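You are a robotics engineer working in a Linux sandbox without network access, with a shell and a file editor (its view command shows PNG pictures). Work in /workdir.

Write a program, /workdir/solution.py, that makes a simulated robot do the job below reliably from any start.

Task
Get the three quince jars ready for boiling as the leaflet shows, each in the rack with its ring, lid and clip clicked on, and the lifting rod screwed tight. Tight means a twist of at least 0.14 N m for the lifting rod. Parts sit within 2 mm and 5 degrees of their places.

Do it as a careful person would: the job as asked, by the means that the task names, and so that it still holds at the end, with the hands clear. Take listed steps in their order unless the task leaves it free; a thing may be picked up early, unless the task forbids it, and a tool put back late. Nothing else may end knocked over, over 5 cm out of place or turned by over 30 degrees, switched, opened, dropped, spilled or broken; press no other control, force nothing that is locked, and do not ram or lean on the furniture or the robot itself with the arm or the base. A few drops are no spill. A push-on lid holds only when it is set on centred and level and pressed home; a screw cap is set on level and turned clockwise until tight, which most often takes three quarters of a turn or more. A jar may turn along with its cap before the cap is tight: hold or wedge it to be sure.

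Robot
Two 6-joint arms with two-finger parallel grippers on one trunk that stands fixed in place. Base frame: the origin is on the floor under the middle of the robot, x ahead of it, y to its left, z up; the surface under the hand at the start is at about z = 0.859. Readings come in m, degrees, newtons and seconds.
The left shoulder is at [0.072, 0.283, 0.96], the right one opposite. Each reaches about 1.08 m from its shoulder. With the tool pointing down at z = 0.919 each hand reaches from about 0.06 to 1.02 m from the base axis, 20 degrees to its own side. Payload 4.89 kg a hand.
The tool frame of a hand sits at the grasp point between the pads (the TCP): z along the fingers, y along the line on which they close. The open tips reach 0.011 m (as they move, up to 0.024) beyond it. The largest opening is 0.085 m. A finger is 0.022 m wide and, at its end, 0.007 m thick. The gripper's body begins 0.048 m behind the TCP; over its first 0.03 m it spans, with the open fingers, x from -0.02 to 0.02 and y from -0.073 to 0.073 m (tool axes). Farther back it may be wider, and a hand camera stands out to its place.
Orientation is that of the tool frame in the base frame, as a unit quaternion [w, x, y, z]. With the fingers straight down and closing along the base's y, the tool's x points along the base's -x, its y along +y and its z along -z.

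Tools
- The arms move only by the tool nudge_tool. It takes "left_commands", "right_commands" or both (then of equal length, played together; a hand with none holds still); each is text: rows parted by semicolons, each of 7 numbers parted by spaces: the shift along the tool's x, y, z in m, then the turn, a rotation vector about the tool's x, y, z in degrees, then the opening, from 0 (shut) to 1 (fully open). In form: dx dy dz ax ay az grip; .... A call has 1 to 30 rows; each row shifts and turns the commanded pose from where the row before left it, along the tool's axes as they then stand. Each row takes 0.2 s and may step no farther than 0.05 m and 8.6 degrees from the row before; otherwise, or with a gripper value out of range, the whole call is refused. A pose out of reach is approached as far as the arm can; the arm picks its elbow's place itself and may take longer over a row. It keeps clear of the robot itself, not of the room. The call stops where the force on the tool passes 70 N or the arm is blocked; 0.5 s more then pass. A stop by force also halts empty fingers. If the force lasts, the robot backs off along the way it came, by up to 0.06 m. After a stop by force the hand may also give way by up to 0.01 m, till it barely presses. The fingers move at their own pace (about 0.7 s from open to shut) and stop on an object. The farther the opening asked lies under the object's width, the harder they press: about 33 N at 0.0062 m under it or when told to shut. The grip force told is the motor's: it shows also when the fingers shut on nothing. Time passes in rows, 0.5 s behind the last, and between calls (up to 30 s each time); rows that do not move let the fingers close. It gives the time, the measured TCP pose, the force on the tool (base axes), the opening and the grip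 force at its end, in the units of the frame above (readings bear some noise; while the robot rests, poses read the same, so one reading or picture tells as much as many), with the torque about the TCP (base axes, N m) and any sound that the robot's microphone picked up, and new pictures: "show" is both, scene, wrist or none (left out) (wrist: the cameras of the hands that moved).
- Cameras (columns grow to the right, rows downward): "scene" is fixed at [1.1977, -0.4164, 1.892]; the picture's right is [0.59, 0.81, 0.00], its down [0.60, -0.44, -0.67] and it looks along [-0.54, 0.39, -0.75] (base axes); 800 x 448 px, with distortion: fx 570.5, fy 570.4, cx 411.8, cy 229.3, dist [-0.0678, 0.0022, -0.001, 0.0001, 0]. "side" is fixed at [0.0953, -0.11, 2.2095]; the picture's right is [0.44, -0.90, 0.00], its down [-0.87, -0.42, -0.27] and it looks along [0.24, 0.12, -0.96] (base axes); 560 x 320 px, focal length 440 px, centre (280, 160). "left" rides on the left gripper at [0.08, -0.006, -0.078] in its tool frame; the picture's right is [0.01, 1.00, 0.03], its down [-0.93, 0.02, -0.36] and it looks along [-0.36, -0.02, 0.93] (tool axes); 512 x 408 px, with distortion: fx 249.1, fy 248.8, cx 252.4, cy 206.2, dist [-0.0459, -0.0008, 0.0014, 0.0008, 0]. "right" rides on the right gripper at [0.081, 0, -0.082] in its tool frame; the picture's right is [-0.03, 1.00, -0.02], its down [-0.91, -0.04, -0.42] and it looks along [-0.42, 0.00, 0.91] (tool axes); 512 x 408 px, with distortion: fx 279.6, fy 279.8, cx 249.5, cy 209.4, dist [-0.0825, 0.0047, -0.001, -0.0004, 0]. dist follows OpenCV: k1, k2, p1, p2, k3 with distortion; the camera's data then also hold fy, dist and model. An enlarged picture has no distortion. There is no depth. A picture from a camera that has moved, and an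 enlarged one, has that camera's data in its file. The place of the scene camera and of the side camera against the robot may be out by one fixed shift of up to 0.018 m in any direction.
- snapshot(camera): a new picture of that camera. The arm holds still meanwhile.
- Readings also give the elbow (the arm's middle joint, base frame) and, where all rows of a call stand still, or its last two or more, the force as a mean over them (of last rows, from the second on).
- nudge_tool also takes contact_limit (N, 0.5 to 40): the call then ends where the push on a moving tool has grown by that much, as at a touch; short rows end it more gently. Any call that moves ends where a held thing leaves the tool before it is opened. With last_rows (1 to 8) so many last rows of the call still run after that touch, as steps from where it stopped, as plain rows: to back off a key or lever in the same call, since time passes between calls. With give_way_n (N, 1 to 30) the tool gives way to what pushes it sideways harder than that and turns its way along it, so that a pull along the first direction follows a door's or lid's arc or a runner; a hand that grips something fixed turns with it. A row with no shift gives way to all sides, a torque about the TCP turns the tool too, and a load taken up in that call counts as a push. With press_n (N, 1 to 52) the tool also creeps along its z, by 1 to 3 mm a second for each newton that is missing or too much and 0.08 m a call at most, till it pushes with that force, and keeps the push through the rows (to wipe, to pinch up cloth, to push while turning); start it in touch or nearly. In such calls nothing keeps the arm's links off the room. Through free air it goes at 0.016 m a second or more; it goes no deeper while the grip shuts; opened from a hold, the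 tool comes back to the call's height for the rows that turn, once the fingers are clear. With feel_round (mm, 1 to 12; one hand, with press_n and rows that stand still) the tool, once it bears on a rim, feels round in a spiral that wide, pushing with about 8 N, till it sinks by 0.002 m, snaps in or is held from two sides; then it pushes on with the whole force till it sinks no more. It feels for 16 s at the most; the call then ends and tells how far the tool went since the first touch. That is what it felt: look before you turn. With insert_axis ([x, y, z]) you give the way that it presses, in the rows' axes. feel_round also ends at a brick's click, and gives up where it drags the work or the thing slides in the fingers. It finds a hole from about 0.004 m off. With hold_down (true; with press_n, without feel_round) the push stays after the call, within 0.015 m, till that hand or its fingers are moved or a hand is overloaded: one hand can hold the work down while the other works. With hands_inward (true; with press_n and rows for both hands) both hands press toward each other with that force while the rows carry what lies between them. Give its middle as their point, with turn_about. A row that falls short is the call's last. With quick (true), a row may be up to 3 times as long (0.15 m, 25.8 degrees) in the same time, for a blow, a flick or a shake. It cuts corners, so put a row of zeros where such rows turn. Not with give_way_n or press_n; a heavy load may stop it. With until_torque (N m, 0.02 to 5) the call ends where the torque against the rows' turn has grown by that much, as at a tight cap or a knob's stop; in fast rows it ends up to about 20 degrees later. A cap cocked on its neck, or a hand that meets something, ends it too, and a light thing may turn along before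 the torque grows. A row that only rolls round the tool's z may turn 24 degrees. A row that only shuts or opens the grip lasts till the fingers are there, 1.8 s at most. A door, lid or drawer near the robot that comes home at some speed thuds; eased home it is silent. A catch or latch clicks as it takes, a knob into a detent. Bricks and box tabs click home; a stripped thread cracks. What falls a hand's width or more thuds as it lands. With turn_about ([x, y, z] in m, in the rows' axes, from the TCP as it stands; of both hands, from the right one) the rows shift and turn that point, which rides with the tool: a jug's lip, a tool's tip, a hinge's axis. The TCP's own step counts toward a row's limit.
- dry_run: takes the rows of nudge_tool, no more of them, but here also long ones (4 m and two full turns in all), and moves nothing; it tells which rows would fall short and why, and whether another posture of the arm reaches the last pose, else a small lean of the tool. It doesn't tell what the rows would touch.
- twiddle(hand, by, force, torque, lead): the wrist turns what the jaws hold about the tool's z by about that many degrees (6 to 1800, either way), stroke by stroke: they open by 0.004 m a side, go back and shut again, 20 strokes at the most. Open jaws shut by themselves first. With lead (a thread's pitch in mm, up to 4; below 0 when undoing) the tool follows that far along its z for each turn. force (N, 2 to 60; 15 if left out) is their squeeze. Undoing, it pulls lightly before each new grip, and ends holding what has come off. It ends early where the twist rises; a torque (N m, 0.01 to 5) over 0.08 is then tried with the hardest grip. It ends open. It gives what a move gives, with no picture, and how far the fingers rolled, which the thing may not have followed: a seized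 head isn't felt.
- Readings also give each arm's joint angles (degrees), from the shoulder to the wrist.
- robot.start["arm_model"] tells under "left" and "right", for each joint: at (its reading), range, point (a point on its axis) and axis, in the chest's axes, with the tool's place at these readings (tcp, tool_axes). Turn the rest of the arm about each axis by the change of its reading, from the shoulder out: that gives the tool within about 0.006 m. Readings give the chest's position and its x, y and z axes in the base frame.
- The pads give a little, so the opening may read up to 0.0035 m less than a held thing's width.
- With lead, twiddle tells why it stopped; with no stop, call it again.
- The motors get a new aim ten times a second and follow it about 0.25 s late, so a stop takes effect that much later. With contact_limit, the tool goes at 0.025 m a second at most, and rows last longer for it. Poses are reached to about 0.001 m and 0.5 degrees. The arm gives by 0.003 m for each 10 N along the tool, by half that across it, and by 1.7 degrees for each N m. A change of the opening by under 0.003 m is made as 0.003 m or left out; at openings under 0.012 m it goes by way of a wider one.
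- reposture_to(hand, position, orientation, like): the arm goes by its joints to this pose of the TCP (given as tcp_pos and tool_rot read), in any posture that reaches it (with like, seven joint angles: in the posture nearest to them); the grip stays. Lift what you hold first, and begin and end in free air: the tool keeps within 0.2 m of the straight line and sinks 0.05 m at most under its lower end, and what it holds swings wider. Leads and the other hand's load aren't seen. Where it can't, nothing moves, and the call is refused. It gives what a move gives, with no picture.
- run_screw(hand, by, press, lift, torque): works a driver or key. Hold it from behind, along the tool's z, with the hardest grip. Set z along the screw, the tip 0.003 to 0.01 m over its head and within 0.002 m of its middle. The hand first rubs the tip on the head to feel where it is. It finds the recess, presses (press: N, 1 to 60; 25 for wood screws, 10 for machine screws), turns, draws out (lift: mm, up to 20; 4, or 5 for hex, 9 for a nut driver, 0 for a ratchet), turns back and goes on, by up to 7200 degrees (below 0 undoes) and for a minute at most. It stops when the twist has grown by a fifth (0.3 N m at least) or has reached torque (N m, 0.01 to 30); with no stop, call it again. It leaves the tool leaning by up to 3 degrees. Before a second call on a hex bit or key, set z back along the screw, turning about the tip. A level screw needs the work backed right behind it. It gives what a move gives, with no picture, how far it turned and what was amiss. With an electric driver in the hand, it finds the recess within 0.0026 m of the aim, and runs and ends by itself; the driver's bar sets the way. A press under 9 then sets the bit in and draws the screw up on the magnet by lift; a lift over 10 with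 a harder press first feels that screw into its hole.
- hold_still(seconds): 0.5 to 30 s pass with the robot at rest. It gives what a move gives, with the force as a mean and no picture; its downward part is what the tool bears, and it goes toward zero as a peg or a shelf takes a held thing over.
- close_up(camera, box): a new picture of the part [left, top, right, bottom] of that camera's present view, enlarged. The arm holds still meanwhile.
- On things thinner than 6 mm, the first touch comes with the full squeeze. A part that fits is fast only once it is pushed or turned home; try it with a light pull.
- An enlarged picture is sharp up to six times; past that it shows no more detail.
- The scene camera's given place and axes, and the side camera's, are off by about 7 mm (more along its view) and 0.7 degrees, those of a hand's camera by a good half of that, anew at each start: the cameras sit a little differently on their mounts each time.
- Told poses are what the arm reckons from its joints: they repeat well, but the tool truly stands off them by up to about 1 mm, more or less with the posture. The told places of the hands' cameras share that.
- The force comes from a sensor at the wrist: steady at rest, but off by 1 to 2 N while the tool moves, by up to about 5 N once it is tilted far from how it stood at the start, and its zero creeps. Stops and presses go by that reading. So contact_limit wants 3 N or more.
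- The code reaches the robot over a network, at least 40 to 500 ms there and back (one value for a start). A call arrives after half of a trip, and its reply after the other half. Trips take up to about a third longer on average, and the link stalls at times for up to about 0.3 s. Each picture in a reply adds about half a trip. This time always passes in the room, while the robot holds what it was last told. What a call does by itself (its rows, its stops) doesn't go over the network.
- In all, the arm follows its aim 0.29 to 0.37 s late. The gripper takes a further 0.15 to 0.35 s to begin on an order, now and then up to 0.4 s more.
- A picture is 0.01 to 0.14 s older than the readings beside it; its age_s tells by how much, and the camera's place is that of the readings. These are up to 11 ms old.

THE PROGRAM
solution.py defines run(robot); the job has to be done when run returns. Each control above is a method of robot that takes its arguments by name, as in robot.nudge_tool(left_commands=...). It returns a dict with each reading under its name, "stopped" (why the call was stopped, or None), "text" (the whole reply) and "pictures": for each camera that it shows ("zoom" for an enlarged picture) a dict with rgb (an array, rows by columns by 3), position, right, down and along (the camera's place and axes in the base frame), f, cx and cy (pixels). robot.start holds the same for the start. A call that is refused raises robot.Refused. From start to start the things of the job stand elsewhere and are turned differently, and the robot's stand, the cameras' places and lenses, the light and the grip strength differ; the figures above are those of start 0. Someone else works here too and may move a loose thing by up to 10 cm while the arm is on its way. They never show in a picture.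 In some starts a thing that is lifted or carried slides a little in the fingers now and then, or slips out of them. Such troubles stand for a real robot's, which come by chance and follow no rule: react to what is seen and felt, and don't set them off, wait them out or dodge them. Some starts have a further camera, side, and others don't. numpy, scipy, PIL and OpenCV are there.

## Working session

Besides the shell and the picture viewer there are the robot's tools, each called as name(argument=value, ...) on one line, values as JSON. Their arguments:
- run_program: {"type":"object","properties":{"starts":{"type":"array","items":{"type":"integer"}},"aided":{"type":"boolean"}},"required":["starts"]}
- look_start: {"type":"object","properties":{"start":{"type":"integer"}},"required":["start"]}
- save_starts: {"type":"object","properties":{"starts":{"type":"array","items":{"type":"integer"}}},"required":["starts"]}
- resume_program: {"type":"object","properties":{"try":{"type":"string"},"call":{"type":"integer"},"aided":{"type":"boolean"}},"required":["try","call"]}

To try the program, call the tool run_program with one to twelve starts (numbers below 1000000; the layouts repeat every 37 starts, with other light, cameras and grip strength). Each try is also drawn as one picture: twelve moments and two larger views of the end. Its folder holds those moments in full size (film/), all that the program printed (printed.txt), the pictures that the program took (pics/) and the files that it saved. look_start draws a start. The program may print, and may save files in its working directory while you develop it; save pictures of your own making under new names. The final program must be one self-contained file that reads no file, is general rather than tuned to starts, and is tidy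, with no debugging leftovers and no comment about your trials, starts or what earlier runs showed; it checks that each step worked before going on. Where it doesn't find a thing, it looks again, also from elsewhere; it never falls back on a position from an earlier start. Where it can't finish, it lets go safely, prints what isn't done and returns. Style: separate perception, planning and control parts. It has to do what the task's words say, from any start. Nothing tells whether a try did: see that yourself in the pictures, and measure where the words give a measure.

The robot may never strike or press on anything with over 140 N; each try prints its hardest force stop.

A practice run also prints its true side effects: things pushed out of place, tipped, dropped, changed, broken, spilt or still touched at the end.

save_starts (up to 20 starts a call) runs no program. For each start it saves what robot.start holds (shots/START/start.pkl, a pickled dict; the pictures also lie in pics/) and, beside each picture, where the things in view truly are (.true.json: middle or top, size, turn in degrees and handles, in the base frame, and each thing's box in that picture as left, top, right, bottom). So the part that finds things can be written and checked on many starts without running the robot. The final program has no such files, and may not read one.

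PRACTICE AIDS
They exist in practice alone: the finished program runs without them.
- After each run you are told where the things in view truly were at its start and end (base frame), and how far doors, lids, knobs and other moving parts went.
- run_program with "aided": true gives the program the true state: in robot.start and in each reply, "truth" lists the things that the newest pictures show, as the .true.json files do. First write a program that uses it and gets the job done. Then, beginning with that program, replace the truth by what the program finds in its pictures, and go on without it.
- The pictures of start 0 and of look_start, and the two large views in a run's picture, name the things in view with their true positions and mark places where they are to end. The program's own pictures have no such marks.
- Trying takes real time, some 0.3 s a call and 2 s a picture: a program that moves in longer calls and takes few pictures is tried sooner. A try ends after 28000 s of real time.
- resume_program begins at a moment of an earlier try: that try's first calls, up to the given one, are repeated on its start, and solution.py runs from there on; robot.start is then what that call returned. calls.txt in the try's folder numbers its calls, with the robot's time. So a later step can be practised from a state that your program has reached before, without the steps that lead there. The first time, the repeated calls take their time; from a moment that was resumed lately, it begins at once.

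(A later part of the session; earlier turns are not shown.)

```bash
cd /workdir && cat dev/src/i_plan.py
```

```text
class Setback(Exception):
    """A step could not be planned or did not work. It may be tried again."""


class NoWay(Setback):
    """A hand can't get where it was to go."""


@dataclass
class Load:
    """A part in a hand. T is its pose in the tool frame, and `source` the pose that it lay in."""

    part: Part
    grip: Grip
    T: np.ndarray
    width: float
    source: np.ndarray
    setbacks: int = 0


def crowding(room):
    """The cost of leaving no more room than this."""
    return 6 * np.exp(-room / (3 * MM)) + np.exp(-room / (15 * MM))


class Planner:
    """Chooses poses and ways. A hand that travels is over everything but the `tall` points."""

    TRAVEL_HEIGHT = 0.125
    MARGIN = 0.025

    def __init__(self):
        self.table = NOMINAL_TABLE
        self.tall = np.empty((0, 3))

    def note_tall(self, points):
        """Keeps the points that reach up to travelling height, but for stray ones."""
        points = points[points[:, 2] > self.table + self.TRAVEL_HEIGHT - 0.01]
        points = points[np.unique(np.round(points / 0.008), axis=0, return_index=True)[1]]
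        self.tall = points[cKDTree(points).query_ball_point(points, 0.03, return_length=True) >= 7]

    def forget_tall(self, points):
        self.tall = self.tall[cKDTree(points).query(self.tall)[0] > 0.02]

    def headroom(self, hand, T):
        return apply(T, box_cloud(hand.boxes))[:, 2].min() - self.table - self.TRAVEL_HEIGHT

    def raised(self, hand, T, way=EZ):
        """The pose, moved that way as far as is needed to be at travelling height."""
        return shifted(T, way / way[2] * max(-self.headroom(hand, T), 0))

    def room(self, hand, T):
        """How far a hand and its arm are from tall things and from the other arm."""
        other = hand.other
        arms = norm(hand.arm.spine(T)[:, None] - other.arm.spine(other.aim)).min() - Arm.THICKNESS
        points = np.vstack([self.tall, apply(other.aim, box_cloud(other.boxes))])
        return min(clearance(T, hand.boxes, points), arms)

    def free(self, hand, T):
        return hand.arm.reaches(T) and self.room(hand, T) > self.MARGIN

    def route(self, hand, goal):
        """Poses that lead up, across and to the goal, by a detour where there is need."""
        def leg(a, b):
            way = [self.raised(hand, T) for T in hand.arm.between(a, b)]
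            return way if all(self.room(hand, T) > wanted for T in way) else None

        start, end = (self.raised(hand, T) for T in (hand.aim, goal))
        offsets = sorted(itertools.product((0, -0.06, -0.14), (0, 0.1 * hand.side, -0.06 * hand.side),
                                           (0, 0.06, 0.2)), key=norm)
        for margin in (self.MARGIN, self.MARGIN / 2):
            wanted = min(margin, self.room(hand, start), self.room(hand, end)) - 5 * MM
            if way := leg(start, end):
                return [start, *way, goal]
            outs, ins = ([T for T in (shifted(stop, offset) for offset in offsets)
                          if hand.arm.reaches(T) and leg(stop, T)] for stop in (start, end))
            for (_, a), (_, b) in sorted(itertools.product(enumerate(outs), enumerate(ins)),
                                         key=lambda pair: pair[0][0] + pair[1][0]):
                if way := leg(a, b):
                    return [start, a, *way, end, goal]
        raise NoWay(f"the {hand.name} hand has no free way")

    def vantage(self, hand, poses, point):
        """The poses, swung together about the point and lifted till all are free, or none."""
        hinge = np.cross(EZ, hand.arm.base - point)
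        changes = itertools.product(range(0, 31, 5), np.arange(0, 0.19, 0.03))
        for lean, lift in sorted(changes, key=lambda change: change[0] / 200 + change[1]):
            moved = [self.raised(hand, shifted(turned(T, rot(hinge, lean), point), EZ * lift)) for T in poses]
            if all(self.free(hand, T) for T in moved):
                return moved
        return []

    def side_view(self, hand, point, headings, slant, nearest, obstacles):
        """A list of at most one pose that looks down at the point at a slant, from the first of
        the headings that has a clear line of sight, else from the first that is in reach."""
        lean = slant - angle_between(hand.mount[:3, 2], EZ)

        def blocked(towards):
            along = (obstacles - point) @ rot(EZ, towards) @ rot(EY, slant)
            return ((along[:, 2] > 0.02) & (norm(along[:, :2]) < 0.015)).sum() > 3

        headings = sorted(headings, key=blocked)
        for steeper, farther, towards in itertools.product((0, 15), (0, 0.04, 0.09), headings):
            R = rot(EZ, towards + 180) @ rot(EY, steeper - lean) @ DOWN
            T = hand.viewpoint(point, R, nearest + farther)
            T = self.raised(hand, T, -(T @ hand.mount)[:3, 2])
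            if self.free(hand, T):
                return [T]
        return []

    def grip(self, hand, part, T, obstacles, felt, later_cost):
        """The best way to pick the part up from there, as (grip, tool pose, opening).
        Each entry of `felt` lists points, at one of which a finger has met something.
        `later_cost` tells how awkward a grip will be for fitting the part."""
        options = []
        for grip in part.grips:
            goal = T @ grip.T
            lean = angle_between(goal[:3, 2], -EZ)
            if lean < 5:
                goal = turned(goal, rot(np.cross(EZ, goal[:3, 2]), lean),
                              apply(goal, EZ * tip_reach(grip.width)))
            if lean < 52 and hand.arm.reaches(goal) and hand.arm.reaches(backed(goal, 0.11)):
                cost = grip.cost + lean / 30 + abs(hand.arm.roll(goal)) / 300
                options += [(cost + rank / 2, grip, goal, grip.width + 2 * gap)
                            for rank, gap in enumerate(grip.gaps)]
        least, best = crowding(-4 * MM) + 10 * len(felt), None
        for cost, grip, goal, opening in sorted(options, key=lambda option: option[0]):
            if cost >= least:
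                break
            boxes = np.vstack([gripper_boxes(grip.width)[:2], gripper_boxes(opening)])
            lifted = shifted(goal, EZ * 4 * MM)
            cost += crowding(min(clearance(lifted, boxes, obstacles, 0.02),
                                 clearance(goal, boxes, self.tall) - 0.012,
                                 apply(lifted, box_cloud(boxes))[:, 2].min() - self.table))
            cost += 10 * sum((distances(boxes, apply(inverse(goal), tips)) < MM).mean() for tips in felt)
            if cost < least:
                cost += later_cost(grip)
            if cost < least:
                least, best = cost, (grip, goal, opening)
        if best is None:
            raise Setback(f"there is no room to grip the {part.name}")
        return best

    def handover(self, giver, placing, rack):
        """How the other hand takes the load over, with the hands in a V over the giver's side of
        the table. Returns the giver's pose and the other hand's grip."""
        load, taker = giver.load, giver.other
        fingers = box_cloud(np.vstack([gripper_boxes(load.width + gap) for gap in (0, 0.016)]))
        options = []
        for grip in load.part.grips:
            X = load.T @ grip.T
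            if grip.placing == placing and angle_between(X[:3, 2], EZ) > 50:
                room = clearance(X, gripper_boxes(grip.width + 2 * grip.gaps[0]), fingers)
                if room > 2 * MM:
                    options.append((grip.cost + crowding(room), grip, X))
        layouts = itertools.product((0, -20, 20, -40, 40), (0, -0.06, 0.06, -0.12, -0.18),
                                    (0, -0.06, -0.12, -0.2), (0, 0.1, 0.2))
        options = [(cost + abs(swing) / 60 + 8 * norm(offset), grip, X, swing, offset)
                   for swing, *offset in layouts
                   for cost, grip, X in sorted(options, key=lambda option: option[0])[:12]]
        for _, grip, X, swing, (x, y, z) in sorted(options, key=lambda option: option[0]):
            R = axes(-EZ, x=direction(swing - 90 * giver.side)) @ axes(EZ + X[:3, 2], x=EZ - X[:3, 2]).T
            T = pose(R, rack.centre + [x, giver.side * (0.2 + y), 0])
            T = shifted(T, EZ * (z + 0.01 - min(self.headroom(giver, T), self.headroom(taker, T @ X))))
            if all(hand.arm.reaches(P) and abs(hand.arm.roll(P)) < 150
                   and clearance(P, hand.boxes, self.tall) > self.MARGIN
                   for hand, goal in ((giver, T), (taker, T @ X)) for P in (goal, backed(goal, 0.08))):
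                return T, grip
        raise Setback(f"there is no way to hand the {load.part.name} over")

    def placing(self, hand, load, seat, obstacles):
        """The turn that this hand would give the load on its seat, as (cost, turn or None).
        Where there is room and reach, it is that of the leaflet."""
        grip = load.grip if load.grip.placing else load.part.grips[0]
        tool = inverse(load.T) if load.grip.placing else grip.T
        boxes = gripper_boxes(grip.width + 2 * grip.gaps[0])
        rise = self.table + self.TRAVEL_HEIGHT - apply(seat, load.part.shape.cloud)[:, 2].min()
        yaws = range(0, 360, 5 if load.part.shape.round else 1)
        least, best = np.inf, None
        for cost, yaw in sorted((1.3 * abs(wrap(yaw, load.part.period)), yaw) for yaw in yaws):
            if cost >= least:
                break
            turn = pose(rot(EZ, yaw))
            goal = seat @ turn @ tool
            roll, above = abs(hand.arm.roll(goal)), shifted(goal, EZ * rise)
            if roll < 172 and hand.arm.reaches(goal) and hand.arm.reaches(above, 0.996):
                room = min(clearance(goal, boxes, obstacles), clearance(goal, boxes, self.tall) - 0.012)
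                cost += crowding(room) + roll / 200 + (0 if hand.arm.reaches(above) else 6)
                if room > 2 * MM and cost < least:
                    least, best = cost, turn
        return least, best
```

```bash
cd /workdir && cat dev/src/a_geometry.py dev/src/b_shapes.py dev/src/h_arm.py
```

```text
import itertools
import re
from contextlib import suppress
from dataclasses import dataclass
from functools import cached_property

import cv2
import numpy as np
from scipy import ndimage
from scipy.optimize import least_squares
from scipy.spatial import cKDTree
from scipy.spatial.transform import Rotation

# ======================================================================================
# Geometry: poses are 4 x 4 matrices, lengths are in metres and angles in degrees
# ======================================================================================

MM = 1e-3
EX, EY, EZ = np.eye(3)
DOWN = np.diag([-1.0, 1.0, -1.0])


def unit(v):
    v = np.asarray(v, float)
    return v / np.maximum(np.linalg.norm(v, axis=-1, keepdims=True), 1e-12)


def norm(v):
    return np.linalg.norm(v, axis=-1)


def rot(axis, degrees):
    return cv2.Rodrigues(unit(axis) * np.radians(degrees))[0]


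def rotvec(R):
    return Rotation.from_matrix(R).as_rotvec(degrees=True)


def pose(R=None, p=(0.0, 0.0, 0.0)):
    T = np.eye(4)
    if R is not None:
        T[:3, :3] = R
    T[:3, 3] = p
    return T


def small_pose(x):
    """The pose for a shift x[:3] and a rotation vector x[3:] in radians."""
    return pose(cv2.Rodrigues(np.array(x[3:6], float))[0], x[:3])


def inverse(T):
    return pose(T[:3, :3].T, -T[:3, :3].T @ T[:3, 3])


def apply(T, points):
    return np.asarray(points, float) @ T[:3, :3].T + T[:3, 3]


def shifted(T, by):
    return pose(T[:3, :3], T[:3, 3] + by)


def turned(T, R, about):
    return pose(R @ T[:3, :3], about + R @ (T[:3, 3] - about))


def backed(T, by):
    """The pose drawn back along its own z axis."""
    return shifted(T, -by * T[:3, 2])


def apart(a, b, points):
    """How far the points move at most between two poses."""
    return norm(apply(a, points) - apply(b, points)).max()


def axes(z, x=None, y=None):
    """The rotation with this z axis whose x (or y) axis is nearest to the one given."""
    z = unit(z)
    if y is not None:
        x = np.cross(y, z)
    elif x is None:
        x = EX if abs(z[0]) < 0.9 else EY
    y = unit(np.cross(z, x))
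    return np.column_stack([np.cross(y, z), y, z])


def heading(v):
    return np.degrees(np.arctan2(v[1], v[0]))


def direction(degrees):
    a = np.radians(degrees)
    return np.stack([np.cos(a), np.sin(a), 0 * a], -1)


def angle_between(a, b):
    return np.degrees(np.arccos(np.clip(unit(a) @ unit(b), -1, 1)))


def wrap(degrees, period=360.0):
    return (degrees + period / 2) % period - period / 2


def circle(radius, z=0.0, n=48):
    return direction(np.arange(n) * 360.0 / n) * radius + EZ * z


# ======================================================================================
# Shapes: the gripper, and the parts at full scale (a set's scale is measured on its rack)
# ======================================================================================

NOMINAL_TABLE = 0.859
FULL_OPENING = 0.085
BOARD_HEIGHT = 12 * MM
PLATE_HEIGHT = 8 * MM
COLLAR_HEIGHT = 15 * MM
HOLE_PITCH = 12 * MM
RACK_HOLES = np.array([(i, j, 0) for i in range(-7, 8) for j in range(-7, 8)
                       if 1 < i * i + j * j <= 50]) * HOLE_PITCH
SEATS = direction(np.array([90.0, 210.0, 330.0])) * 55.8 * MM


def tip_reach(width):
    """How far the finger tips lie beyond the TCP at this opening."""
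    return np.sqrt(0.05749 ** 2 - (width / 2 - 0.0055) ** 2) - 0.0333


def gripper_boxes(width):
    """Boxes (low and high corner) that cover the hand; the last two are camera and wrist."""
    gap, tip = width / 2 / MM, tip_reach(width) / MM
    finger = [(11, gap, gap + 7.5, tip), (11, gap, gap + 13, tip - 4),
              (14, gap, gap + 22, tip - 30), (20, gap - 8, gap + 32, tip - 40),
              (20, gap - 20, max(gap + 32, 48), tip - 55)]
    boxes = [[(-x, a, -300), (x, b, z)] for x, inner, outer, z in finger
             for a, b in ((inner, outer), (-outer, -inner))]
    boxes += [[(a, -y, -300), (b, y, z)] for a, b, y, z in
              [(-20, 20, 66, -50), (-57, 38, 43, -78), (0, 104, 20, -78), (-60, 60, 60, -190)]]
    return np.array(boxes) * MM


def box_cloud(boxes):
    """Points spread over the boxes, the closer together the nearer the finger tips."""
    shares = np.array(list(itertools.product((0, 0.5, 1), (0, 0.5, 1), 1 - np.linspace(0, 1, 7) ** 2)))
    return (boxes[:, None, 0] + shares * (boxes[:, None, 1] - boxes[:, None, 0])).reshape(-1, 3)


def distances(boxes, points):
    """The signed distance of each point from the nearest of the boxes."""
    out = np.maximum(boxes[:, None, 0] - points, points - boxes[:, None, 1])
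    return (norm(np.maximum(out, 0)) + np.minimum(out.max(-1), 0)).min(0)


def clearance(T, boxes, points, ample=0.04):
    """The signed distance between the points and the boxes at pose T, up to an ample one."""
    points = apply(inverse(T), points)
    near = (points > boxes[:, 0].min(0) - ample) & (points < boxes[:, 1].max(0) + ample)
    return distances(boxes, points[near.all(1)]).min(initial=ample)


def walk(corners, spacing):
    """Evenly spaced points along a chain of straight pieces, and its direction at them."""
    pieces = np.diff(corners, axis=0)
    ends = np.cumsum(norm(pieces))
    count = max(int(ends[-1] / spacing), 1)
    along = (np.arange(count) + 0.5) * ends[-1] / count
    piece = np.searchsorted(ends, along)
    return corners[piece + 1] - unit(pieces[piece]) * (ends[piece] - along)[:, None], unit(pieces[piece])


class Turned:
    """A solid of revolution about z. `profile` is its outer line and `rims` are the circles that
    show on it, both as (radius, z); `inner_rims` show through its glass."""

    round = True

    def __init__(self, scale, profile, rims, inner_rims=()):
        self.profile = np.array(profile) * MM * scale
        self.flank, self.slope = walk(self.profile, 2.5 * MM)
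        circles = [circle(r * MM * scale, z * MM * scale, int(1.6 * r) + 6)
                   for r, z in (*rims, *inner_rims)]
        self.points = np.vstack(circles)
        self.clear = np.arange(len(self.points)) >= sum(map(len, circles[:len(rims)]))
        self.cloud = np.vstack([circle(r, z, int(1.5 * r / MM) + 4) for r, z in (*self.profile, *self.flank)])
        self.middle = EZ * self.profile[-1, 1] / 2

    def outline(self, eye):
        """The points and directions of the edges that show from there."""
        (r, z), (dr, dz) = self.flank.T, self.slope.T
        cosine = (r + dr / np.maximum(dz, 1e-6) * (eye[2] - z)) / max(norm(eye[:2]), 1e-6)
        shows = np.abs(cosine) < 0.97
        spread = np.degrees(np.arccos(cosine[shows]))
        outward = direction(heading(eye) + np.r_[spread, -spread])
        r, z, dr, dz = (np.tile(v[shows], 2)[:, None] for v in (r, z, dr, dz))
        points = np.vstack([self.points, outward * r + EZ * z])
        tangents = np.vstack([unit(np.cross(EZ, self.points)), outward * dr + EZ * dz])
        way = points + unit(eye - points) * np.geomspace(2 * MM, 0.14, 20)[:, None, None]
        wall = np.interp(way[..., 2], self.profile[:, 1], self.profile[:, 0], 0, 0)
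        shows = (norm(way[..., :2]) > wall - 0.4 * MM).all(0)
        shows[:len(self.clear)] |= self.clear
        return points[shows], tangents[shows]


class Extruded:
    """A flat figure drawn out between two heights, then turned by R. Its `loops` run with the
    material on their left. Unless it is `shiny`, only its silhouette shows."""

    round = False

    def __init__(self, scale, loops, heights, R=np.eye(3), shiny=False):
        loops = [np.c_[loop, np.zeros(len(loop))] * MM * scale for loop in loops]
        self.heights, self.R, self.shiny = np.array(heights) * MM * scale, R, shiny
        self.starts = np.vstack(loops)
        self.sides = np.vstack([np.roll(loop, -1, 0) - loop for loop in loops])
        before = np.vstack([loop - np.roll(loop, 1, 0) for loop in loops])
        sharp = (unit(before) * unit(self.sides)).sum(1) < 0.8
        line, along = (np.vstack(v) for v in
                       zip(*(walk(np.vstack([loop, loop[0]]), 2.5 * MM) for loop in loops)))
        groups = [(line + EZ * z, along, np.cross(along, EZ)) for z in self.heights]
        outward = unit(np.cross(unit(before) + unit(self.sides), EZ))[sharp]
        for z in np.arange(self.heights[0] + 3.5 * MM, self.heights[1] - MM, 4.5 * MM):
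            groups.append((self.starts[sharp] + EZ * z, 0 * outward + EZ, outward))
        self.points, self.tangents, self.outward = (np.vstack(v) for v in zip(*groups))
        self.cloud = self.points @ R.T
        self.middle = (self.cloud.min(0) + self.cloud.max(0)) / 2

    def outline(self, eye):
        """The points and directions of the edges that show from there."""
        def cross(a, b):
            return a[..., 0] * b[..., 1] - a[..., 1] * b[..., 0]

        sight = (eye @ self.R - self.points)[:, None]
        offset = self.starts - (self.points + self.outward * 0.02 * MM)[:, None]
        slant = cross(sight, self.sides) + 1e-15
        way, share = cross(offset, self.sides) / slant, cross(offset, sight) / slant
        z = self.points[:, 2:] + way * sight[..., 2]
        shows = ~((way > 0) & (share >= 0) & (share <= 1)
                  & (z > self.heights[0]) & (z < self.heights[1])).any(1)
        if not self.shiny:
            near_face = (self.points[:, 2] - self.heights.mean()) * sight[:, 0, 2] > 0
            shows &= ~near_face | ((self.outward * sight[:, 0]).sum(1) < 0)
        return self.cloud[shows], self.tangents[shows] @ self.R.T


@dataclass
class Grip:
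    """A way to hold a part. T is the TCP in the part's frame, and `gaps` are the rooms that may
    be left between each pad and the part on the way in, the best first."""

    T: np.ndarray
    width: float
    cost: float
    placing: bool
    gaps: np.ndarray


@dataclass(eq=False)
class Part:
    """A kind of part. It lies about as one of `rests`. Its `swatch` points differ from their
    surroundings by one unit of `tint`, which weighs logarithmic red, green and blue. Fitted,
    its origin is `seat` over the rack's plate, and from `entry` higher it is clear to move.
    It looks the same again after a turn by `period`. Other things agree with its outline by
    `likeness` at most. `tab` are points on its tab, if it has one."""

    name: str
    shape: object
    rests: list
    grips: list
    seat: float
    entry: float
    swatch: np.ndarray = None
    tint: tuple = None
    period: float = 1.0
    likeness: float = 0.45
    tab: np.ndarray = None

    @property
    def radius(self):
        return norm(self.shape.cloud - self.shape.middle).max()

    def middle(self, T):
        return apply(T, self.shape.middle)


def grips(scale, centre, closing, approach, width, depth, cost=0.0, placing=False, gaps=(8, 5, 2.5)):
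    """The two grips that close on the centre with the finger tips `depth` beyond it (in mm)."""
    width *= MM * scale
    place = (centre + approach * depth) * MM * scale - approach * tip_reach(width)
    return [Grip(pose(axes(approach, y=side * closing), place), width, cost, placing,
                 np.array(gaps) * MM) for side in (1, -1)]


def round_grips(scale, z, lean, width, depth, cost=0.0, placing=False):
    """Grips all round a turned part, coming in at `lean` from its top."""
    return [grip for closing in direction(np.arange(0, 360 if lean else 180, 15))
            for grip in grips(scale, EZ * z, closing, rot(closing, lean) @ -EZ, width, depth, cost,
                              placing)]


def spun(turns, step, span=360):
    return [rot(EZ, yaw) @ R for R in turns for yaw in range(0, span, step)]


def jar(scale):
    shape = Turned(scale, [(25, 0), (27, 2), (27, 50), (24.5, 54.5), (27, 58), (27, 63.5), (21, 63.6),
                           (21, 71.5), (20, 73)], [(27, 63.5), (26.3, 1)], [(18, 69)])
    holds = (round_grips(scale, 50, 0, 54, 8, placing=True)
             + round_grips(scale, 50, 20, 54, 8, 1, placing=True)
             + round_grips(scale, 14, 150, 54, 8, 1))
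    for lean in (70, 90, 110):
        holds += round_grips(scale, 20, lean, 54, 9, 1)
    return Part("jar", shape, [np.eye(3)] + spun([rot(EY, 15)], 45) + spun([rot(EY, 90)], 10), holds,
                0.0, 17 * MM, np.vstack([circle(0.024, 0.061, 12), circle(0.019, 0.07, 12)]) * scale,
                (-5, 10, -5))


def ring(scale):
    rim = direction(np.linspace(12, 348, 37))[:, :2] * 27
    tab = [(36.5, -4.9), (38.5, -3), (38.5, 3), (36.5, 4.9)]
    shape = Extruded(scale, [np.vstack([rim, tab]), circle(21.3, n=36)[::-1, :2]], (0, 3), rot(EZ, 90))
    holds = [grips(scale, EY * (29 + 11 / scale), direction(turn + twist), -EZ, 11, 0,
                   cost + abs(twist) / 4, placing=True, gaps=(2.2 + abs(twist) / 8,))[0]
             for turn, cost in ((180, 0), (0, 8)) for twist in (0, -4, 4, -8, 8)]
    for outward in direction(np.arange(135, 406, 15)):
        holds += grips(scale, outward * 23, outward, -EZ, 6.5, 0, 11, gaps=(5, 3))
    return Part("ring", shape, spun([np.eye(3)] + spun([rot(EY, 22)], 60), 15), holds,
                63.6 * MM * scale, 11 * MM, circle(0.024, 0.003, 24) * scale, (2.5, -2.5, 0), 360,
                tab=np.array([(x, y, 3) for x in (-2.5, 0, 2.5) for y in (30, 32.5, 35)]) * MM * scale)


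def lid(scale):
    shape = Turned(scale, [(27, 0), (27, 12.4), (25.5, 14)], [(27, 0)], [(26.8, 12.5), (21.7, 8.2)])
    holds = [grip for lean, depth, cost in ((0, 4, 0), (0, 1, 0.8), (14, 2, 1))
             for grip in round_grips(scale, 7, lean, 54, depth, cost, placing=True)]
    return Part("lid", shape, [np.eye(3)] + spun([rot(EY, 18)], 45), holds, 66.6 * MM * scale, 8 * MM,
                np.vstack([circle(r, 0.01, 12) for r in (0.01, 0.017)]), (-4, 8, -4))


def clip(scale):
    half = np.array([(31, -28.5), (26.5, -25.2), (29.2, -21.8), (29.2, -2.5), (27, 0), (15, 0),
                     (11, 11.2)])
    line = np.vstack([half, half[::-1] * [-1, 1]])
    outward = unit(np.diff(line, axis=0))[:, ::-1] * [1, -1]
    mitre = np.vstack([outward[0], outward]) + np.vstack([outward, outward[-1]])
    mitre /= (mitre ** 2).sum(1, keepdims=True)
    shape = Extruded(scale, [np.vstack([line + mitre, (line - mitre)[::-1]])], (-6, 6), rot(EX, 90), True)
    holds = [grip for lean in (0, -14, 14, -28, 28)
             for grip in grips(scale, EZ * 11, EY, rot(EY, lean) @ -EZ, 12, 8 - abs(lean) / 9,
                               abs(lean) / 14, placing=True, gaps=(7, 4))]
    for side, depth in itertools.product((EY, -EY), (4.5, 2, -0.5)):
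        shallow = (4.5 - depth) / 4
        for lean in (-20, 0, 20):
            holds += grips(scale, EZ * -11, EX, rot(EX, lean) @ side, 62.6, depth, 1 + shallow + abs(lean) / 40)
        for x, z in itertools.product((-28.6, 28.6), (-19, -15, -24)):
            holds += grips(scale, EX * x + EZ * z, EX, side, 3.2, depth, 2.5 + shallow + abs(z + 19) / 5,
                           gaps=(7, 4.6))
    for lean in (-148, -130, 130, 148):
        holds += grips(scale, EZ * -24, EX, rot(EX, lean) @ -EZ, 62.6, 8, 2)
    on_side = rot(EX, 90)
    rests = (spun([on_side] + [rot(direction(a), 18) @ on_side for a in range(0, 360, 90)], 10)
             + spun([np.eye(3), rot(EX, 180)], 10, 180)
             + spun([rot(EX, 50), rot(EX, 140), rot(EY, 25), rot(EY, 150)], 15))
    return Part("clip", shape, rests, holds, 81.2 * MM * scale, 31 * MM, period=180, likeness=0.52)


def rod(scale):
    shape = Turned(scale, [(7.5, 0), (7.5, 14), (5, 19), (5, 112), (10.6, 112.1), (9.3, 120.5),
                           (14, 121), (16, 124), (16, 140.5), (14.6, 143.3), (11, 145)],
                   [(7.5, 0), (5, 112), (12.5, 144.5)])
    holds = round_grips(scale, 133, 0, 32, 8, placing=True)
    for z, lean, depth in itertools.product((34, 50, 66, 82, 96), (70, 90, 110), (7, 4, 2)):
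        holds += round_grips(scale, z, lean, 10, depth, 1 + abs(z - 70) / 40 + (7 - depth) / 5)
    return Part("rod", shape, [np.eye(3)] + spun([rot(EY, t) for t in (74, 80, 86, 92, 98)], 4), holds,
                11.5 * MM * scale, 13 * MM, circle(0.008, 0.133, 12) * scale, (-1, -1, -1))


# ======================================================================================
# Planning: what an arm reaches, and its ways round what stands on the table
# ======================================================================================

class Arm:
    """The geometry of one arm. A tool pose is described by its place, the direction of the
    fingers and the roll of the last joint, so that ways never cross that joint's stop."""

    MAX_ROLL = 173.5
    TRUNK_FRONT = 0.24
    THICKNESS = 0.15

    def __init__(self, model, chest):
        points, joint_axes = np.array(model["point"]) + chest, np.array(model["axis"])
        across = joint_axes[1]
        self.base = points[0]
        self.offset = (points[5] - self.base) @ across
        self.length = sum(norm(np.cross(points[b] - points[a], across)) for a, b in ((1, 3), (3, 4)))
        self.wrist_link = abs((points[6] - points[5]) @ joint_axes[5])
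        self.hand_length = abs((model["tcp"] + chest - points[5]) @ joint_axes[6])

    def wrist(self, place, fingers):
        """The direction of the wrist link, that of the elbow's axis, and the way from the arm's
        base to the end of the forearm."""
        centre = place - fingers * self.hand_length - self.base
        swing = np.degrees(np.arcsin(np.clip(self.offset / norm(centre[:2]), -1, 1)))
        across = direction(heading(centre) - swing + 90)
        link = unit(np.cross(fingers, across))
        return link, across, centre - across * self.offset - link * self.wrist_link

    def roll(self, T):
        link = self.wrist(T[:3, 3], T[:3, 2])[0]
        return np.degrees(np.arctan2(-link @ T[:3, 1], -link @ T[:3, 0]))

    def pose(self, place, fingers, roll):
        link = self.wrist(place, fingers)[0]
        return pose(axes(fingers, x=-link) @ rot(EZ, -roll), place)

    def reaches(self, T, stretch=0.985):
        _, across, end = self.wrist(T[:3, 3], T[:3, 2])
        return (0.22 < norm(end) / self.length < stretch and abs(across @ T[:3, 2]) < 0.93
                and abs(self.roll(T)) < self.MAX_ROLL and T[0, 3] > self.TRUNK_FRONT)

    def spine(self, T):
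        """Points along the middle of the forearm, the wrist and the back of the hand."""
        link, across, end = self.wrist(T[:3, 3], T[:3, 2])
        elbow = (end + unit(np.cross(end, across)) * np.sqrt(max(self.length ** 2 - end @ end, 0))) / 2
        pieces = [self.base + elbow, end - elbow, across * self.offset, link * self.wrist_link, T[:3, 2] * 0.1]
        return walk(np.cumsum(pieces, axis=0), 0.02)[0]

    def between(self, a, b):
        """Poses on the way from a to b, near enough to each other for one row each."""
        rolls = self.roll(a), self.roll(b)
        turn = abs(rolls[1] - rolls[0]) + angle_between(a[:3, 2], b[:3, 2])
        turn = min(turn, norm(rotvec(a[:3, :3].T @ b[:3, :3]))) if turn < 120 else turn
        count = int(max(norm(b[:3, 3] - a[:3, 3]) / 0.044, turn / 7.5)) + 1
        return [self.pose(a[:3, 3] * (1 - k) + b[:3, 3] * k, unit(a[:3, 2] * (1 - k) + b[:3, 2] * k),
                          rolls[0] * (1 - k) + rolls[1] * k) for k in np.arange(1, count + 1) / count]
```

```bash
cd /workdir && cat dev/src/k_hand.py dev/src/m_lookout.py
```

```text
# ======================================================================================
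# Control: the two hands
# ======================================================================================

PARKING_HEIGHT = NOMINAL_TABLE + 0.36


class Astray(Setback):
    """A part is not where it should be, but near this place."""

    def __init__(self, part, place, how):
        super().__init__(f"the {part.name} {how}")
        self.part, self.place = part, place


class Awkward(Astray):
    """A part is hard to get at, so others of its kind had better go first."""


class Missing(Setback):
    """A part was not found, however wide the search."""


class RackMoved(Setback):
    """The rack has to be looked for again."""


class Link:
    """The robot, its newest readings, and whether it has heard something click."""

    def __init__(self, robot):
        self.robot = robot
        self.reply = robot.start
        self.clicked = False

    def call(self, tool, **arguments):
        reply = getattr(self.robot, tool)(**arguments)
        if "left_tcp_pos" in reply:
            self.reply = reply
        self.clicked |= bool(re.search(r"heard.*(snap|click)", reply["text"]))
        return reply


class Hand:
    """One arm with its gripper and camera. `aim` follows the pose that was last commanded."""

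    def __init__(self, link, planner, name):
        self.link, self.planner, self.name = link, planner, name
        self.side = 1 if name == "left" else -1
        self.aim = self.tool
        self.opening = min(self.width, FULL_OPENING)
        start = link.robot.start
        self.arm = Arm(start["arm_model"][name], np.array(start["chest position"]))
        self.other = None
        self.load = None
        self.fix = np.eye(4)
        self.lens = View(start["pictures"][name])
        self.mount = inverse(self.tool) @ self.lens.told

    def read(self, what):
        return np.array(self.link.reply[f"{self.name}_{what}"], float)

    @property
    def tool(self):
        R = Rotation.from_quat(np.roll(self.read("tool_rot"), -1)).as_matrix()
        return pose(R, self.read("tcp_pos"))

    @property
    def width(self):
        return float(self.read("grip_width"))

    @property
    def boxes(self):
        """Boxes that cover the hand and its load."""
        boxes = gripper_boxes(self.width)
        if self.load:
            cloud = apply(self.load.T, self.load.part.shape.cloud)
            boxes = np.vstack([boxes, [[cloud.min(0), cloud.max(0)]]])
        return boxes

    def rows(self, goals, step, turn):
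        """The straight way through the goals, as (row, pose after it)."""
        rows, last = [], self.aim
        for goal in goals:
            start = last
            shift, spin = goal[:3, 3] - start[:3, 3], rotvec(start[:3, :3].T @ goal[:3, :3])
            count = int(np.ceil(max(norm(shift) / step, norm(spin) / turn, 1)))
            for share in np.arange(1, count + 1) / count:
                here = pose(start[:3, :3] @ rot(spin, norm(spin) * share),
                            start[:3, 3] + shift * share)
                change = inverse(last) @ here
                numbers = [*change[:3, 3], *rotvec(change[:3, :3]), self.opening / FULL_OPENING]
                rows.append((" ".join(f"{n:.6f}" for n in numbers), here))
                last = here
        return rows

    def move(self, *goals, step=0.049, turn=8.5, opening=None, **options):
        """Goes through the goals; returns why it was stopped, or None."""
        if opening is not None:
            self.opening = float(np.clip(opening, 0, FULL_OPENING))
        rows = self.rows(goals, step, turn)
        for first in range(0, len(rows), 30):
            batch = rows[first:first + 30]
            commands = {f"{self.name}_commands": ";".join(row for row, _ in batch)}
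            reply = self.link.call("nudge_tool", **commands, **options)
            stopped, self.aim = reply["stopped"], batch[-1][1]
            lag = inverse(self.aim) @ self.tool
            if stopped or norm(lag[:3, 3]) > 1.5 * MM or norm(rotvec(lag[:3, :3])) > 0.6:
                self.aim = self.tool
            if self.load and self.width < 0.4 * self.load.width or "left the tool" in (stopped or ""):
                self.lose_load()
            if stopped:
                return stopped
            if "out of reach" in reply["text"] and norm(lag[:3, 3]) > 5 * MM:
                raise NoWay(f"the {self.name} hand has fallen short")
        return None

    def lose_load(self):
        load, self.load = self.load, None
        if load:
            raise Astray(load.part, load.part.middle(self.tool @ load.T), "slipped out of the fingers")

    def travel(self, goal, opening=None):
        """Goes to the goal over and round what is on the table."""
        stopped = self.move(*self.planner.route(self, goal), step=0.025 if self.load else 0.049,
                            opening=opening)
        if stopped:
            raise Setback(f"the {self.name} hand was {stopped}")

    def park(self):
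        """Makes room for the other hand."""
        goal = pose(DOWN, [0.42, 0.42 * self.side, PARKING_HEIGHT])
        if self.load:
            self.travel(pose(self.aim[:3, :3], [min(self.aim[0, 3], 0.6), 0.36 * self.side, self.aim[2, 3]]))
        elif apart(self.aim, goal, circle(0.1)) > 0.01 or self.opening < FULL_OPENING:
            self.travel(goal, FULL_OPENING)

    def feel(self, goal, step=5 * MM, limit=4):
        """Goes straight to the goal, the last centimetre in small steps; tells whether it touched."""
        way = goal[:3, 3] - self.aim[:3, 3]
        goals = [shifted(goal, -unit(way) * back) for back in np.arange(0, min(norm(way), 0.01) + 1e-6, step)]
        return self.move(*goals[::-1], contact_limit=limit) is not None

    def withdraw(self):
        """Goes to travelling height: back along the fingers, or straight up with a load."""
        way = -self.aim[:3, 2] if self.aim[2, 2] < -0.5 and not self.load else EZ
        if self.planner.headroom(self, self.aim) < -MM:
            self.move(shifted(self.aim, way * 3 * MM), shifted(self.aim, way * 10 * MM),
                      self.planner.raised(self, shifted(self.aim, way * 10 * MM), way), step=0.02)

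    def settle(self, goal):
        """Works off what is left between the measured pose and the goal."""
        for _ in range(3):
            miss = inverse(self.tool) @ goal
            shift, turn = miss[:3, 3], rotvec(miss[:3, :3])
            if norm(shift[:2]) < 0.55 * MM and norm(turn) < 0.5:
                return
            self.move(self.aim @ small_pose(0.6 * np.r_[shift, np.radians(turn)]))

    def press_till_click(self):
        """Pushes down, harder and harder; tells whether something has clicked."""
        for force in (15, 25, 35, 44, 52):
            if not self.link.clicked:
                self.move(*[self.aim] * 5, press_n=force, insert_axis=(-self.aim[2, :3]).tolist())
        return self.link.clicked

    def twiddle(self, **options):
        """Turns what stands between the fingers, stroke by stroke; returns why it was stopped."""
        stopped = self.link.call("twiddle", hand=self.name, **options)["stopped"]
        self.aim, self.opening = self.tool, self.width
        return stopped

    def tighten(self, twist):
        """Turns what stands between the fingers clockwise, bearing down on it so that its base
        can't turn along, and lets go; tells whether it came to this twist."""
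        opening = self.opening
        self.move(*self.arm.between(self.aim, self.arm.pose(self.aim[:3, 3], -EZ, 45)))
        self.grip(0)
        self.move(*[self.aim] * 5, press_n=12)
        rest, tight = self.read("torque")[2], False
        for _ in range(6):
            if not tight:
                missing = twist - abs(self.read("torque")[2] - rest)
                stopped = self.move(self.aim @ pose(rot(EZ, 15)), turn=0.75, press_n=12,
                                    until_torque=max(missing, 0.03))
                tight = stopped is not None
        self.grip(opening)
        return tight

    def grip(self, opening):
        self.move(self.aim, opening=opening)
        return self.width

    def release(self):
        load, self.load = self.load, None
        self.grip(max(self.width, load.grip.width) + 2 * max(load.grip.gaps[0], 4 * MM))

    def look(self, point=None, radius=None):
        """A picture of the ball of this radius around the point, or of the whole view."""
        size = self.lens.size
        middle = half = size / 2
        if point is not None:
            camera = self.tool @ self.mount @ self.fix
            rim = point + circle(radius, n=12) @ axes(point - camera[:3, 3]).T
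            pixels = self.lens.project(rim, camera)
            half = size / 2 * np.clip((np.ptp(pixels, axis=0) / size).max(), 1 / 6, 1)
            middle = np.clip((pixels.min(0) + pixels.max(0)) / 2, half, size - half)
        box = [int(round(n)) for n in (*(middle - half), *(middle + half))]
        picture = self.link.call("close_up", camera=self.name, box=box)["pictures"]["zoom"]
        return View(picture, self.fix, [(self.tool, gripper_boxes(self.width)[:-2]),
                                        (self.other.tool, gripper_boxes(self.other.width))])

    def viewpoint(self, point, R, distance):
        """The tool pose of orientation R whose camera has the point in the middle."""
        camera = pose(R) @ self.mount
        return pose(R, point - camera[:3, 2] * distance - camera[:3, 3])


# ======================================================================================
# Control: taking the cameras where they are needed
# ======================================================================================

@dataclass
class Sighting:
    """A loose part as a hand has seen it from near by."""

    hand: Hand
    part: Part
    T: np.ndarray
    views: list
    obstacles: np.ndarray


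class Lookout:
    """Looks for things and keeps what it has found: the rack, the parts that are `fitted` to it
    (as part, seat and pose in the rack's frame), and `leads` to the places of loose parts."""

    def __init__(self, hands, planner):
        self.hands, self.planner = hands, planner
        self.rack = None
        self.fitted = []
        self.volumes = []
        self.leads = {}
        self.vacated = []

    def fitted_cloud(self, leave_out=None):
        """Points of the parts on all seats but one."""
        clouds = [apply(self.rack.T @ T, part.shape.cloud) for part, seat, T in self.fitted if seat != leave_out]
        return np.vstack([np.empty((0, 3)), *clouds])

    @staticmethod
    def tour(hand, poses, point=None, radius=None):
        """Pictures from those of the poses that the hand can get to."""
        views = []
        for T in poses:
            with suppress(NoWay):
                hand.travel(T, FULL_OPENING)
                views.append(hand.look(point, radius))
        return views

    def scan_room(self):
        """Finds what stands so tall that the hands have to go round it."""
        for hand in self.hands:
            hand.move(pose(hand.aim[:3, :3], [*hand.aim[:2, 3], PARKING_HEIGHT]))
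            hand.park()
        points = []
        for hand in self.hands:
            for pitch, y in ((48, 0.16), (0, 0.1), (0, 0.38)):
                views = []
                for dx, dy, dz in ((0.025, 0, 0.05), (0, 0, 0), (0, 0.06, 0)):
                    hand.travel(pose(rot(EY, -pitch) @ DOWN, [0.52 + dx, hand.side * (y + dy), PARKING_HEIGHT + dz]))
                    views.append(hand.look())
                points.append(stereo_points(views[1], views[::2], 0.18, 1.0))
                self.planner.note_tall(np.vstack(points))
            hand.park()

    def search_rack(self, hand):
        """The rack, as first seen from one of several places high over the table."""
        z = self.rack.centre[2] if self.rack else NOMINAL_TABLE + PLATE_HEIGHT
        hand.other.park()
        for height, y, x in itertools.product((0.32, 0.25), (0.05, 0.17, -0.07), (0.58, 0.48, 0.68)):
            over = pose(DOWN, [x, y, z + height])
            for view in self.tour(hand, self.planner.vantage(hand, [over], np.array([x, y, z]))):
                rack = spot_rack(view, z, self.rack.filled if self.rack else ())
                if rack and self.rack:
                    rack = refit_rack(view, rack, self.rack)
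                if rack:
                    return rack
        raise Setback("the rack is not to be seen")

    def calibrate(self, hand):
        """Measures the rack, and how the hand's camera sits, from views all round."""
        centre = (self.rack or self.search_rack(hand)).centre
        hand.other.park()
        hand.fix, views = np.eye(4), []
        for yaw, bank, pitch, x, y, distance in (
                (0, 0, 0, 0.04, 0.09, 0.31), (0, -25, 0, 0.03, 0, 0.29), (-85, 0, 0, 0, -0.05, 0.29),
                (0, 0, 0, 0.04, -0.09, 0.31), (0, 0, -20, 0.03, 0, 0.3), (85, 0, 0, 0, 0.05, 0.29),
                (0, 0, 0, 0.05, 0, 0.23)):
            R = rot(EX, hand.side * bank) @ rot(EY, pitch) @ rot(EZ, hand.side * yaw) @ DOWN
            T = hand.viewpoint(centre + [x, hand.side * y, 0], R, distance)
            views += self.tour(hand, self.planner.vantage(hand, [T], centre), centre, 0.1)
        result = calibrate(views, centre[2])
        if result is None:
            self.rack = None
            raise Setback("the rack could not be measured")
        self.rack, hand.fix = result
        self.planner.table = self.rack.table

    def survey(self, wide=False):
        """Takes pictures of the table on both sides of the rack."""
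        self.volumes, self.leads, self.vacated = [], {}, []
        rows = np.arange(-0.25, 0.3, 0.13) if wide else np.array([-0.11, 0.03, 0.17])
        columns = np.arange(0.0, 0.62, 0.06) if wide else np.arange(0.05, 0.5, 0.06)
        for hand in self.hands[::-1]:
            hand.other.park()
            views = []
            for i, x in enumerate(rows):
                for j, y in enumerate(columns[::(-1) ** i]):
                    point = self.rack.centre + [x + 0.025 * (-1) ** j, hand.side * y, 0]
                    views += self.tour(hand, self.planner.vantage(hand, [pose(DOWN, point + EZ * 0.2)], point))
            corners = self.rack.centre[:2] + np.array([(rows[0] - 0.13, columns[0] - 0.06),
                                                       (rows[-1] + 0.13, columns[-1] + 0.08)]) * [1, hand.side]
            self.volumes.append(EdgeVolume(views, corners.min(0), corners.max(0), self.planner.table))

    def taken(self, part):
        return [part.middle(self.rack.T @ T) for other, _, T in self.fitted if other is part]

    def strike_off(self, part, place):
        """Drops the leads to this place."""
        self.leads[part] = [lead for lead in self.leads.get(part, []) if norm(lead - place) > 0.02]

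    def follow_up(self, part, place, first=True):
        """Notes a place at which to look for such a part."""
        self.strike_off(part, place)
        self.leads[part].insert(0 if first else len(self.leads[part]), place)

    def locate(self, part):
        """Finds a loose part: by the leads, then by a new survey, then by a wider one."""
        for wide in (None, False, True):
            if wide is not None:
                self.survey(wide)
            if part not in self.leads:
                found = [entry for volume in self.volumes for entry in volume.find(part, 30, self.taken(part))]
                self.leads[part] = []
                for quality, T in sorted(found, key=lambda entry: entry[0]):
                    if quality > 0.6 and all(norm((part.middle(T) - p)[:2]) > 0.015 for p in self.vacated):
                        self.follow_up(part, part.middle(T))
                del self.leads[part][5:]
            while self.leads[part]:
                place = self.leads[part][0]
                self.follow_up(part, place, first=False)
                sighting = self.inspect(min(self.hands, key=lambda hand: norm(hand.arm.base - place)), part, place)
                self.strike_off(part, place)
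                if sighting:
                    return sighting
        raise Missing(f"no loose {part.name} is to be seen")

    def inspect(self, hand, part, place):
        """Looks closely for such a part near the place; returns a Sighting or None."""
        table = self.planner.table
        hand.other.park()
        poses = [pose(DOWN, [place[0] + x, place[1] + y, table + 0.185])
                 for x, y in ((0.015, -0.05), (0.07, 0), (0.015, 0.05))]
        place = np.array([*place[:2], min(place[2], table + 0.05)])
        views = self.tour(hand, self.planner.vantage(hand, poses, place), place, 0.11)
        if len(views) < 3:
            return None
        volume = EdgeVolume(views, place[:2] - 0.08, place[:2] + 0.08, table)
        found = [(quality - 4 * norm((part.middle(T) - place)[:2]), T)
                 for quality, T in volume.find(part, 18, self.taken(part)) if quality > 0.55]
        groups = []
        for _, T in sorted(found, key=lambda entry: -entry[0]):
            group = next((g for g in groups if norm(part.middle(T) - part.middle(g[0])) < 0.025), [])
            if not group:
                groups.append(group)
            group.append(T)
        return next(filter(None, (self.examine(hand, part, group, views) for group in groups[:3])), None)

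    def examine(self, hand, part, guesses, overhead):
        """Adds views from two sides to those from overhead, and tests the guessed poses on all."""
        views, middle = list(overhead), part.middle(guesses[0])
        obstacles = surroundings(overhead, part, guesses[0], self.planner.table, self.rack.scale)
        for side in (1, -1):
            headings = [side * towards for towards in (115, 135, 95, 155, 75)]
            aside = self.planner.side_view(hand, middle, headings, 48, 0.24, obstacles)
            views += self.tour(hand, aside, middle, part.radius + 0.015)
        fits = [best_fit(part.shape, turned_to_tab(part, T, views), views) for T in guesses]
        score, T = max(fits, key=lambda fit: fit[0])
        if not self.convincing(part, score, T, views):
            return None
        self.planner.forget_tall(apply(T, part.shape.cloud))
        obstacles = surroundings(overhead, part, T, self.planner.table, self.rack.scale)
        return Sighting(hand, part, T, views, np.vstack([obstacles, self.fitted_cloud()]))

    def convincing(self, part, score, T, views):
        """Whether this is a loose part, and not just a likeness in what stands in the rack."""
        middle = part.middle(inverse(self.rack.T) @ T)
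        over_seat = middle[2] - part.seat - part.shape.middle[2]
        inside = any(norm((middle - P[:3, 3])[:2]) < 0.02 and over_seat < (5 if other is part else -2) * MM
                     for other, _, P in self.fitted)
        return (score > part.likeness and colour_match(part, T, views) > 0.3
                and tab_shows(part, T, views) and not inside)

    def confirm(self, sighting):
        """Makes sure that the part still lies under the fingers."""
        hand, part, T = sighting.hand, sighting.part, sighting.T
        view = hand.look(part.middle(T), part.radius + 0.01)
        seen = fit_outline(part.shape, T, [view], 2 * MM, np.eye(6)[:2])
        if agreement(part.shape, seen, [view]) < 0.3 or apart(seen, T, part.shape.cloud) > 3 * MM:
            raise Astray(part, part.middle(T), "is no longer where it was")
        return seen

    def measure_offered(self, giver, grip):
        """Measures the load as the hand sees it that is about to take it over."""
        def screened(P):
            fingers = giver.tool, gripper_boxes(giver.width)
            return hidden((P @ taker.mount)[:3, 3], [fingers], apply(T, load.part.shape.cloud)).mean() > 0.3

        taker, load = giver.other, giver.load
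        T = giver.tool @ load.T
        ball = load.part.middle(T), load.part.radius + 0.02
        ready, views = backed(T @ grip.T, 0.075), []
        for side in (1, -1):
            poses = [turned(backed(ready, 0.03) @ pose(rot(EZ, roll)), rot(EZ, side * swing), ball[0])
                     for swing in (50, 35, 20) for roll in (0, -90, 90)]
            poses = sorted((P for P in poses if self.planner.free(taker, P)), key=screened)
            views += self.tour(taker, poses[:1], *ball)
        taker.travel(ready, FULL_OPENING)
        views.append(taker.look(*ball))
        change = self.measure_load(giver, [*views, giver.look(*ball)])
        if not load.part.shape.round:
            load.T = inverse(giver.tool) @ best_fit(load.part.shape, giver.tool @ load.T, views)[1]
        return change

    def measure_load(self, hand, views):
        """Brings the load's pose up to date; returns by how much it has changed."""
        load, before = hand.load, hand.load.T
        score, T = fit_held(load.part.shape, hand.tool @ load.T, hand.tool, views)
        if score < 0.3:
            hand.grip(0)
            raise Setback(f"the {load.part.name} can't be made out in the hand")
        load.T = inverse(hand.tool) @ T
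        return apart(before, load.T, load.part.shape.cloud)

    def watch(self, hand, part, T, seat):
        """Views of a part at the rack, from its hand and, across the fingers, from the other one.
        That one looks from a second side if the part is hard to see or has given trouble."""
        def pictures(viewer):
            return viewer.look(self.rack.centre, 0.11), viewer.look(middle, part.radius + 0.02)

        watcher, middle = hand.other, part.middle(T)
        across = heading(hand.aim[:3, 1])
        headings = sorted(watcher.side * np.arange(40, 161, 10),
                          key=lambda a: max(abs(wrap(a - across, 180)), 20) + abs(abs(a) - 100) / 3)
        pairs = [pictures(hand)]
        doubtful = len(seen_outline(part.shape, T, pairs[0][1])[0]) < 25 or hand.load and hand.load.setbacks
        for _ in range(2 if doubtful else 1):
            for aside in self.planner.side_view(watcher, middle, headings, 55, 0.34, self.fitted_cloud(seat)):
                if apart(aside, watcher.aim, circle(0.1)) > 0.03:
                    watcher.travel(aside, FULL_OPENING)
                pairs.append(pictures(watcher))
                headings = [a for a in headings if abs(wrap(a - heading(pairs[-1][1].eye - middle))) > 35]
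        if len(pairs) < 2:
            raise Setback(f"the {watcher.name} hand can't get a view of the rack")
        return self.set_right(*zip(*pairs), seat)

    def set_right(self, overviews, views, seat):
        """The views of a seat, each set right by the holes in its overview of the rack. The rack
        is followed if it has moved."""
        spotted = [spot_rack(view, self.rack.centre[2], self.rack.filled) for view in overviews]
        guess = next(filter(None, spotted), self.rack)
        fits = [refit_rack(view, own or guess, self.rack) for view, own in zip(overviews, spotted)]
        rack = next(filter(None, fits), None)
        others = [*filter(None, fits)] if any(spotted) else [self.rack]
        limit = (7 if any(spotted) else 2.5) * MM
        if rack is None or any(apart(rack.T, other.T, SEATS) > limit for other in others):
            raise RackMoved("the rack is no longer where it was")
        self.rack = rack
        jars = np.array([[SEATS[other] - [0.025, 0.025, 0], SEATS[other] + [0.025, 0.025, 0.075]]
                         for other in rack.filled if other != seat]) * rack.scale
        for view, fit in zip(views, fits):
            view.blockers.append((rack.T, jars))
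            if fit:
                view.T = rack.T @ inverse(fit.T) @ view.T
        return views
```

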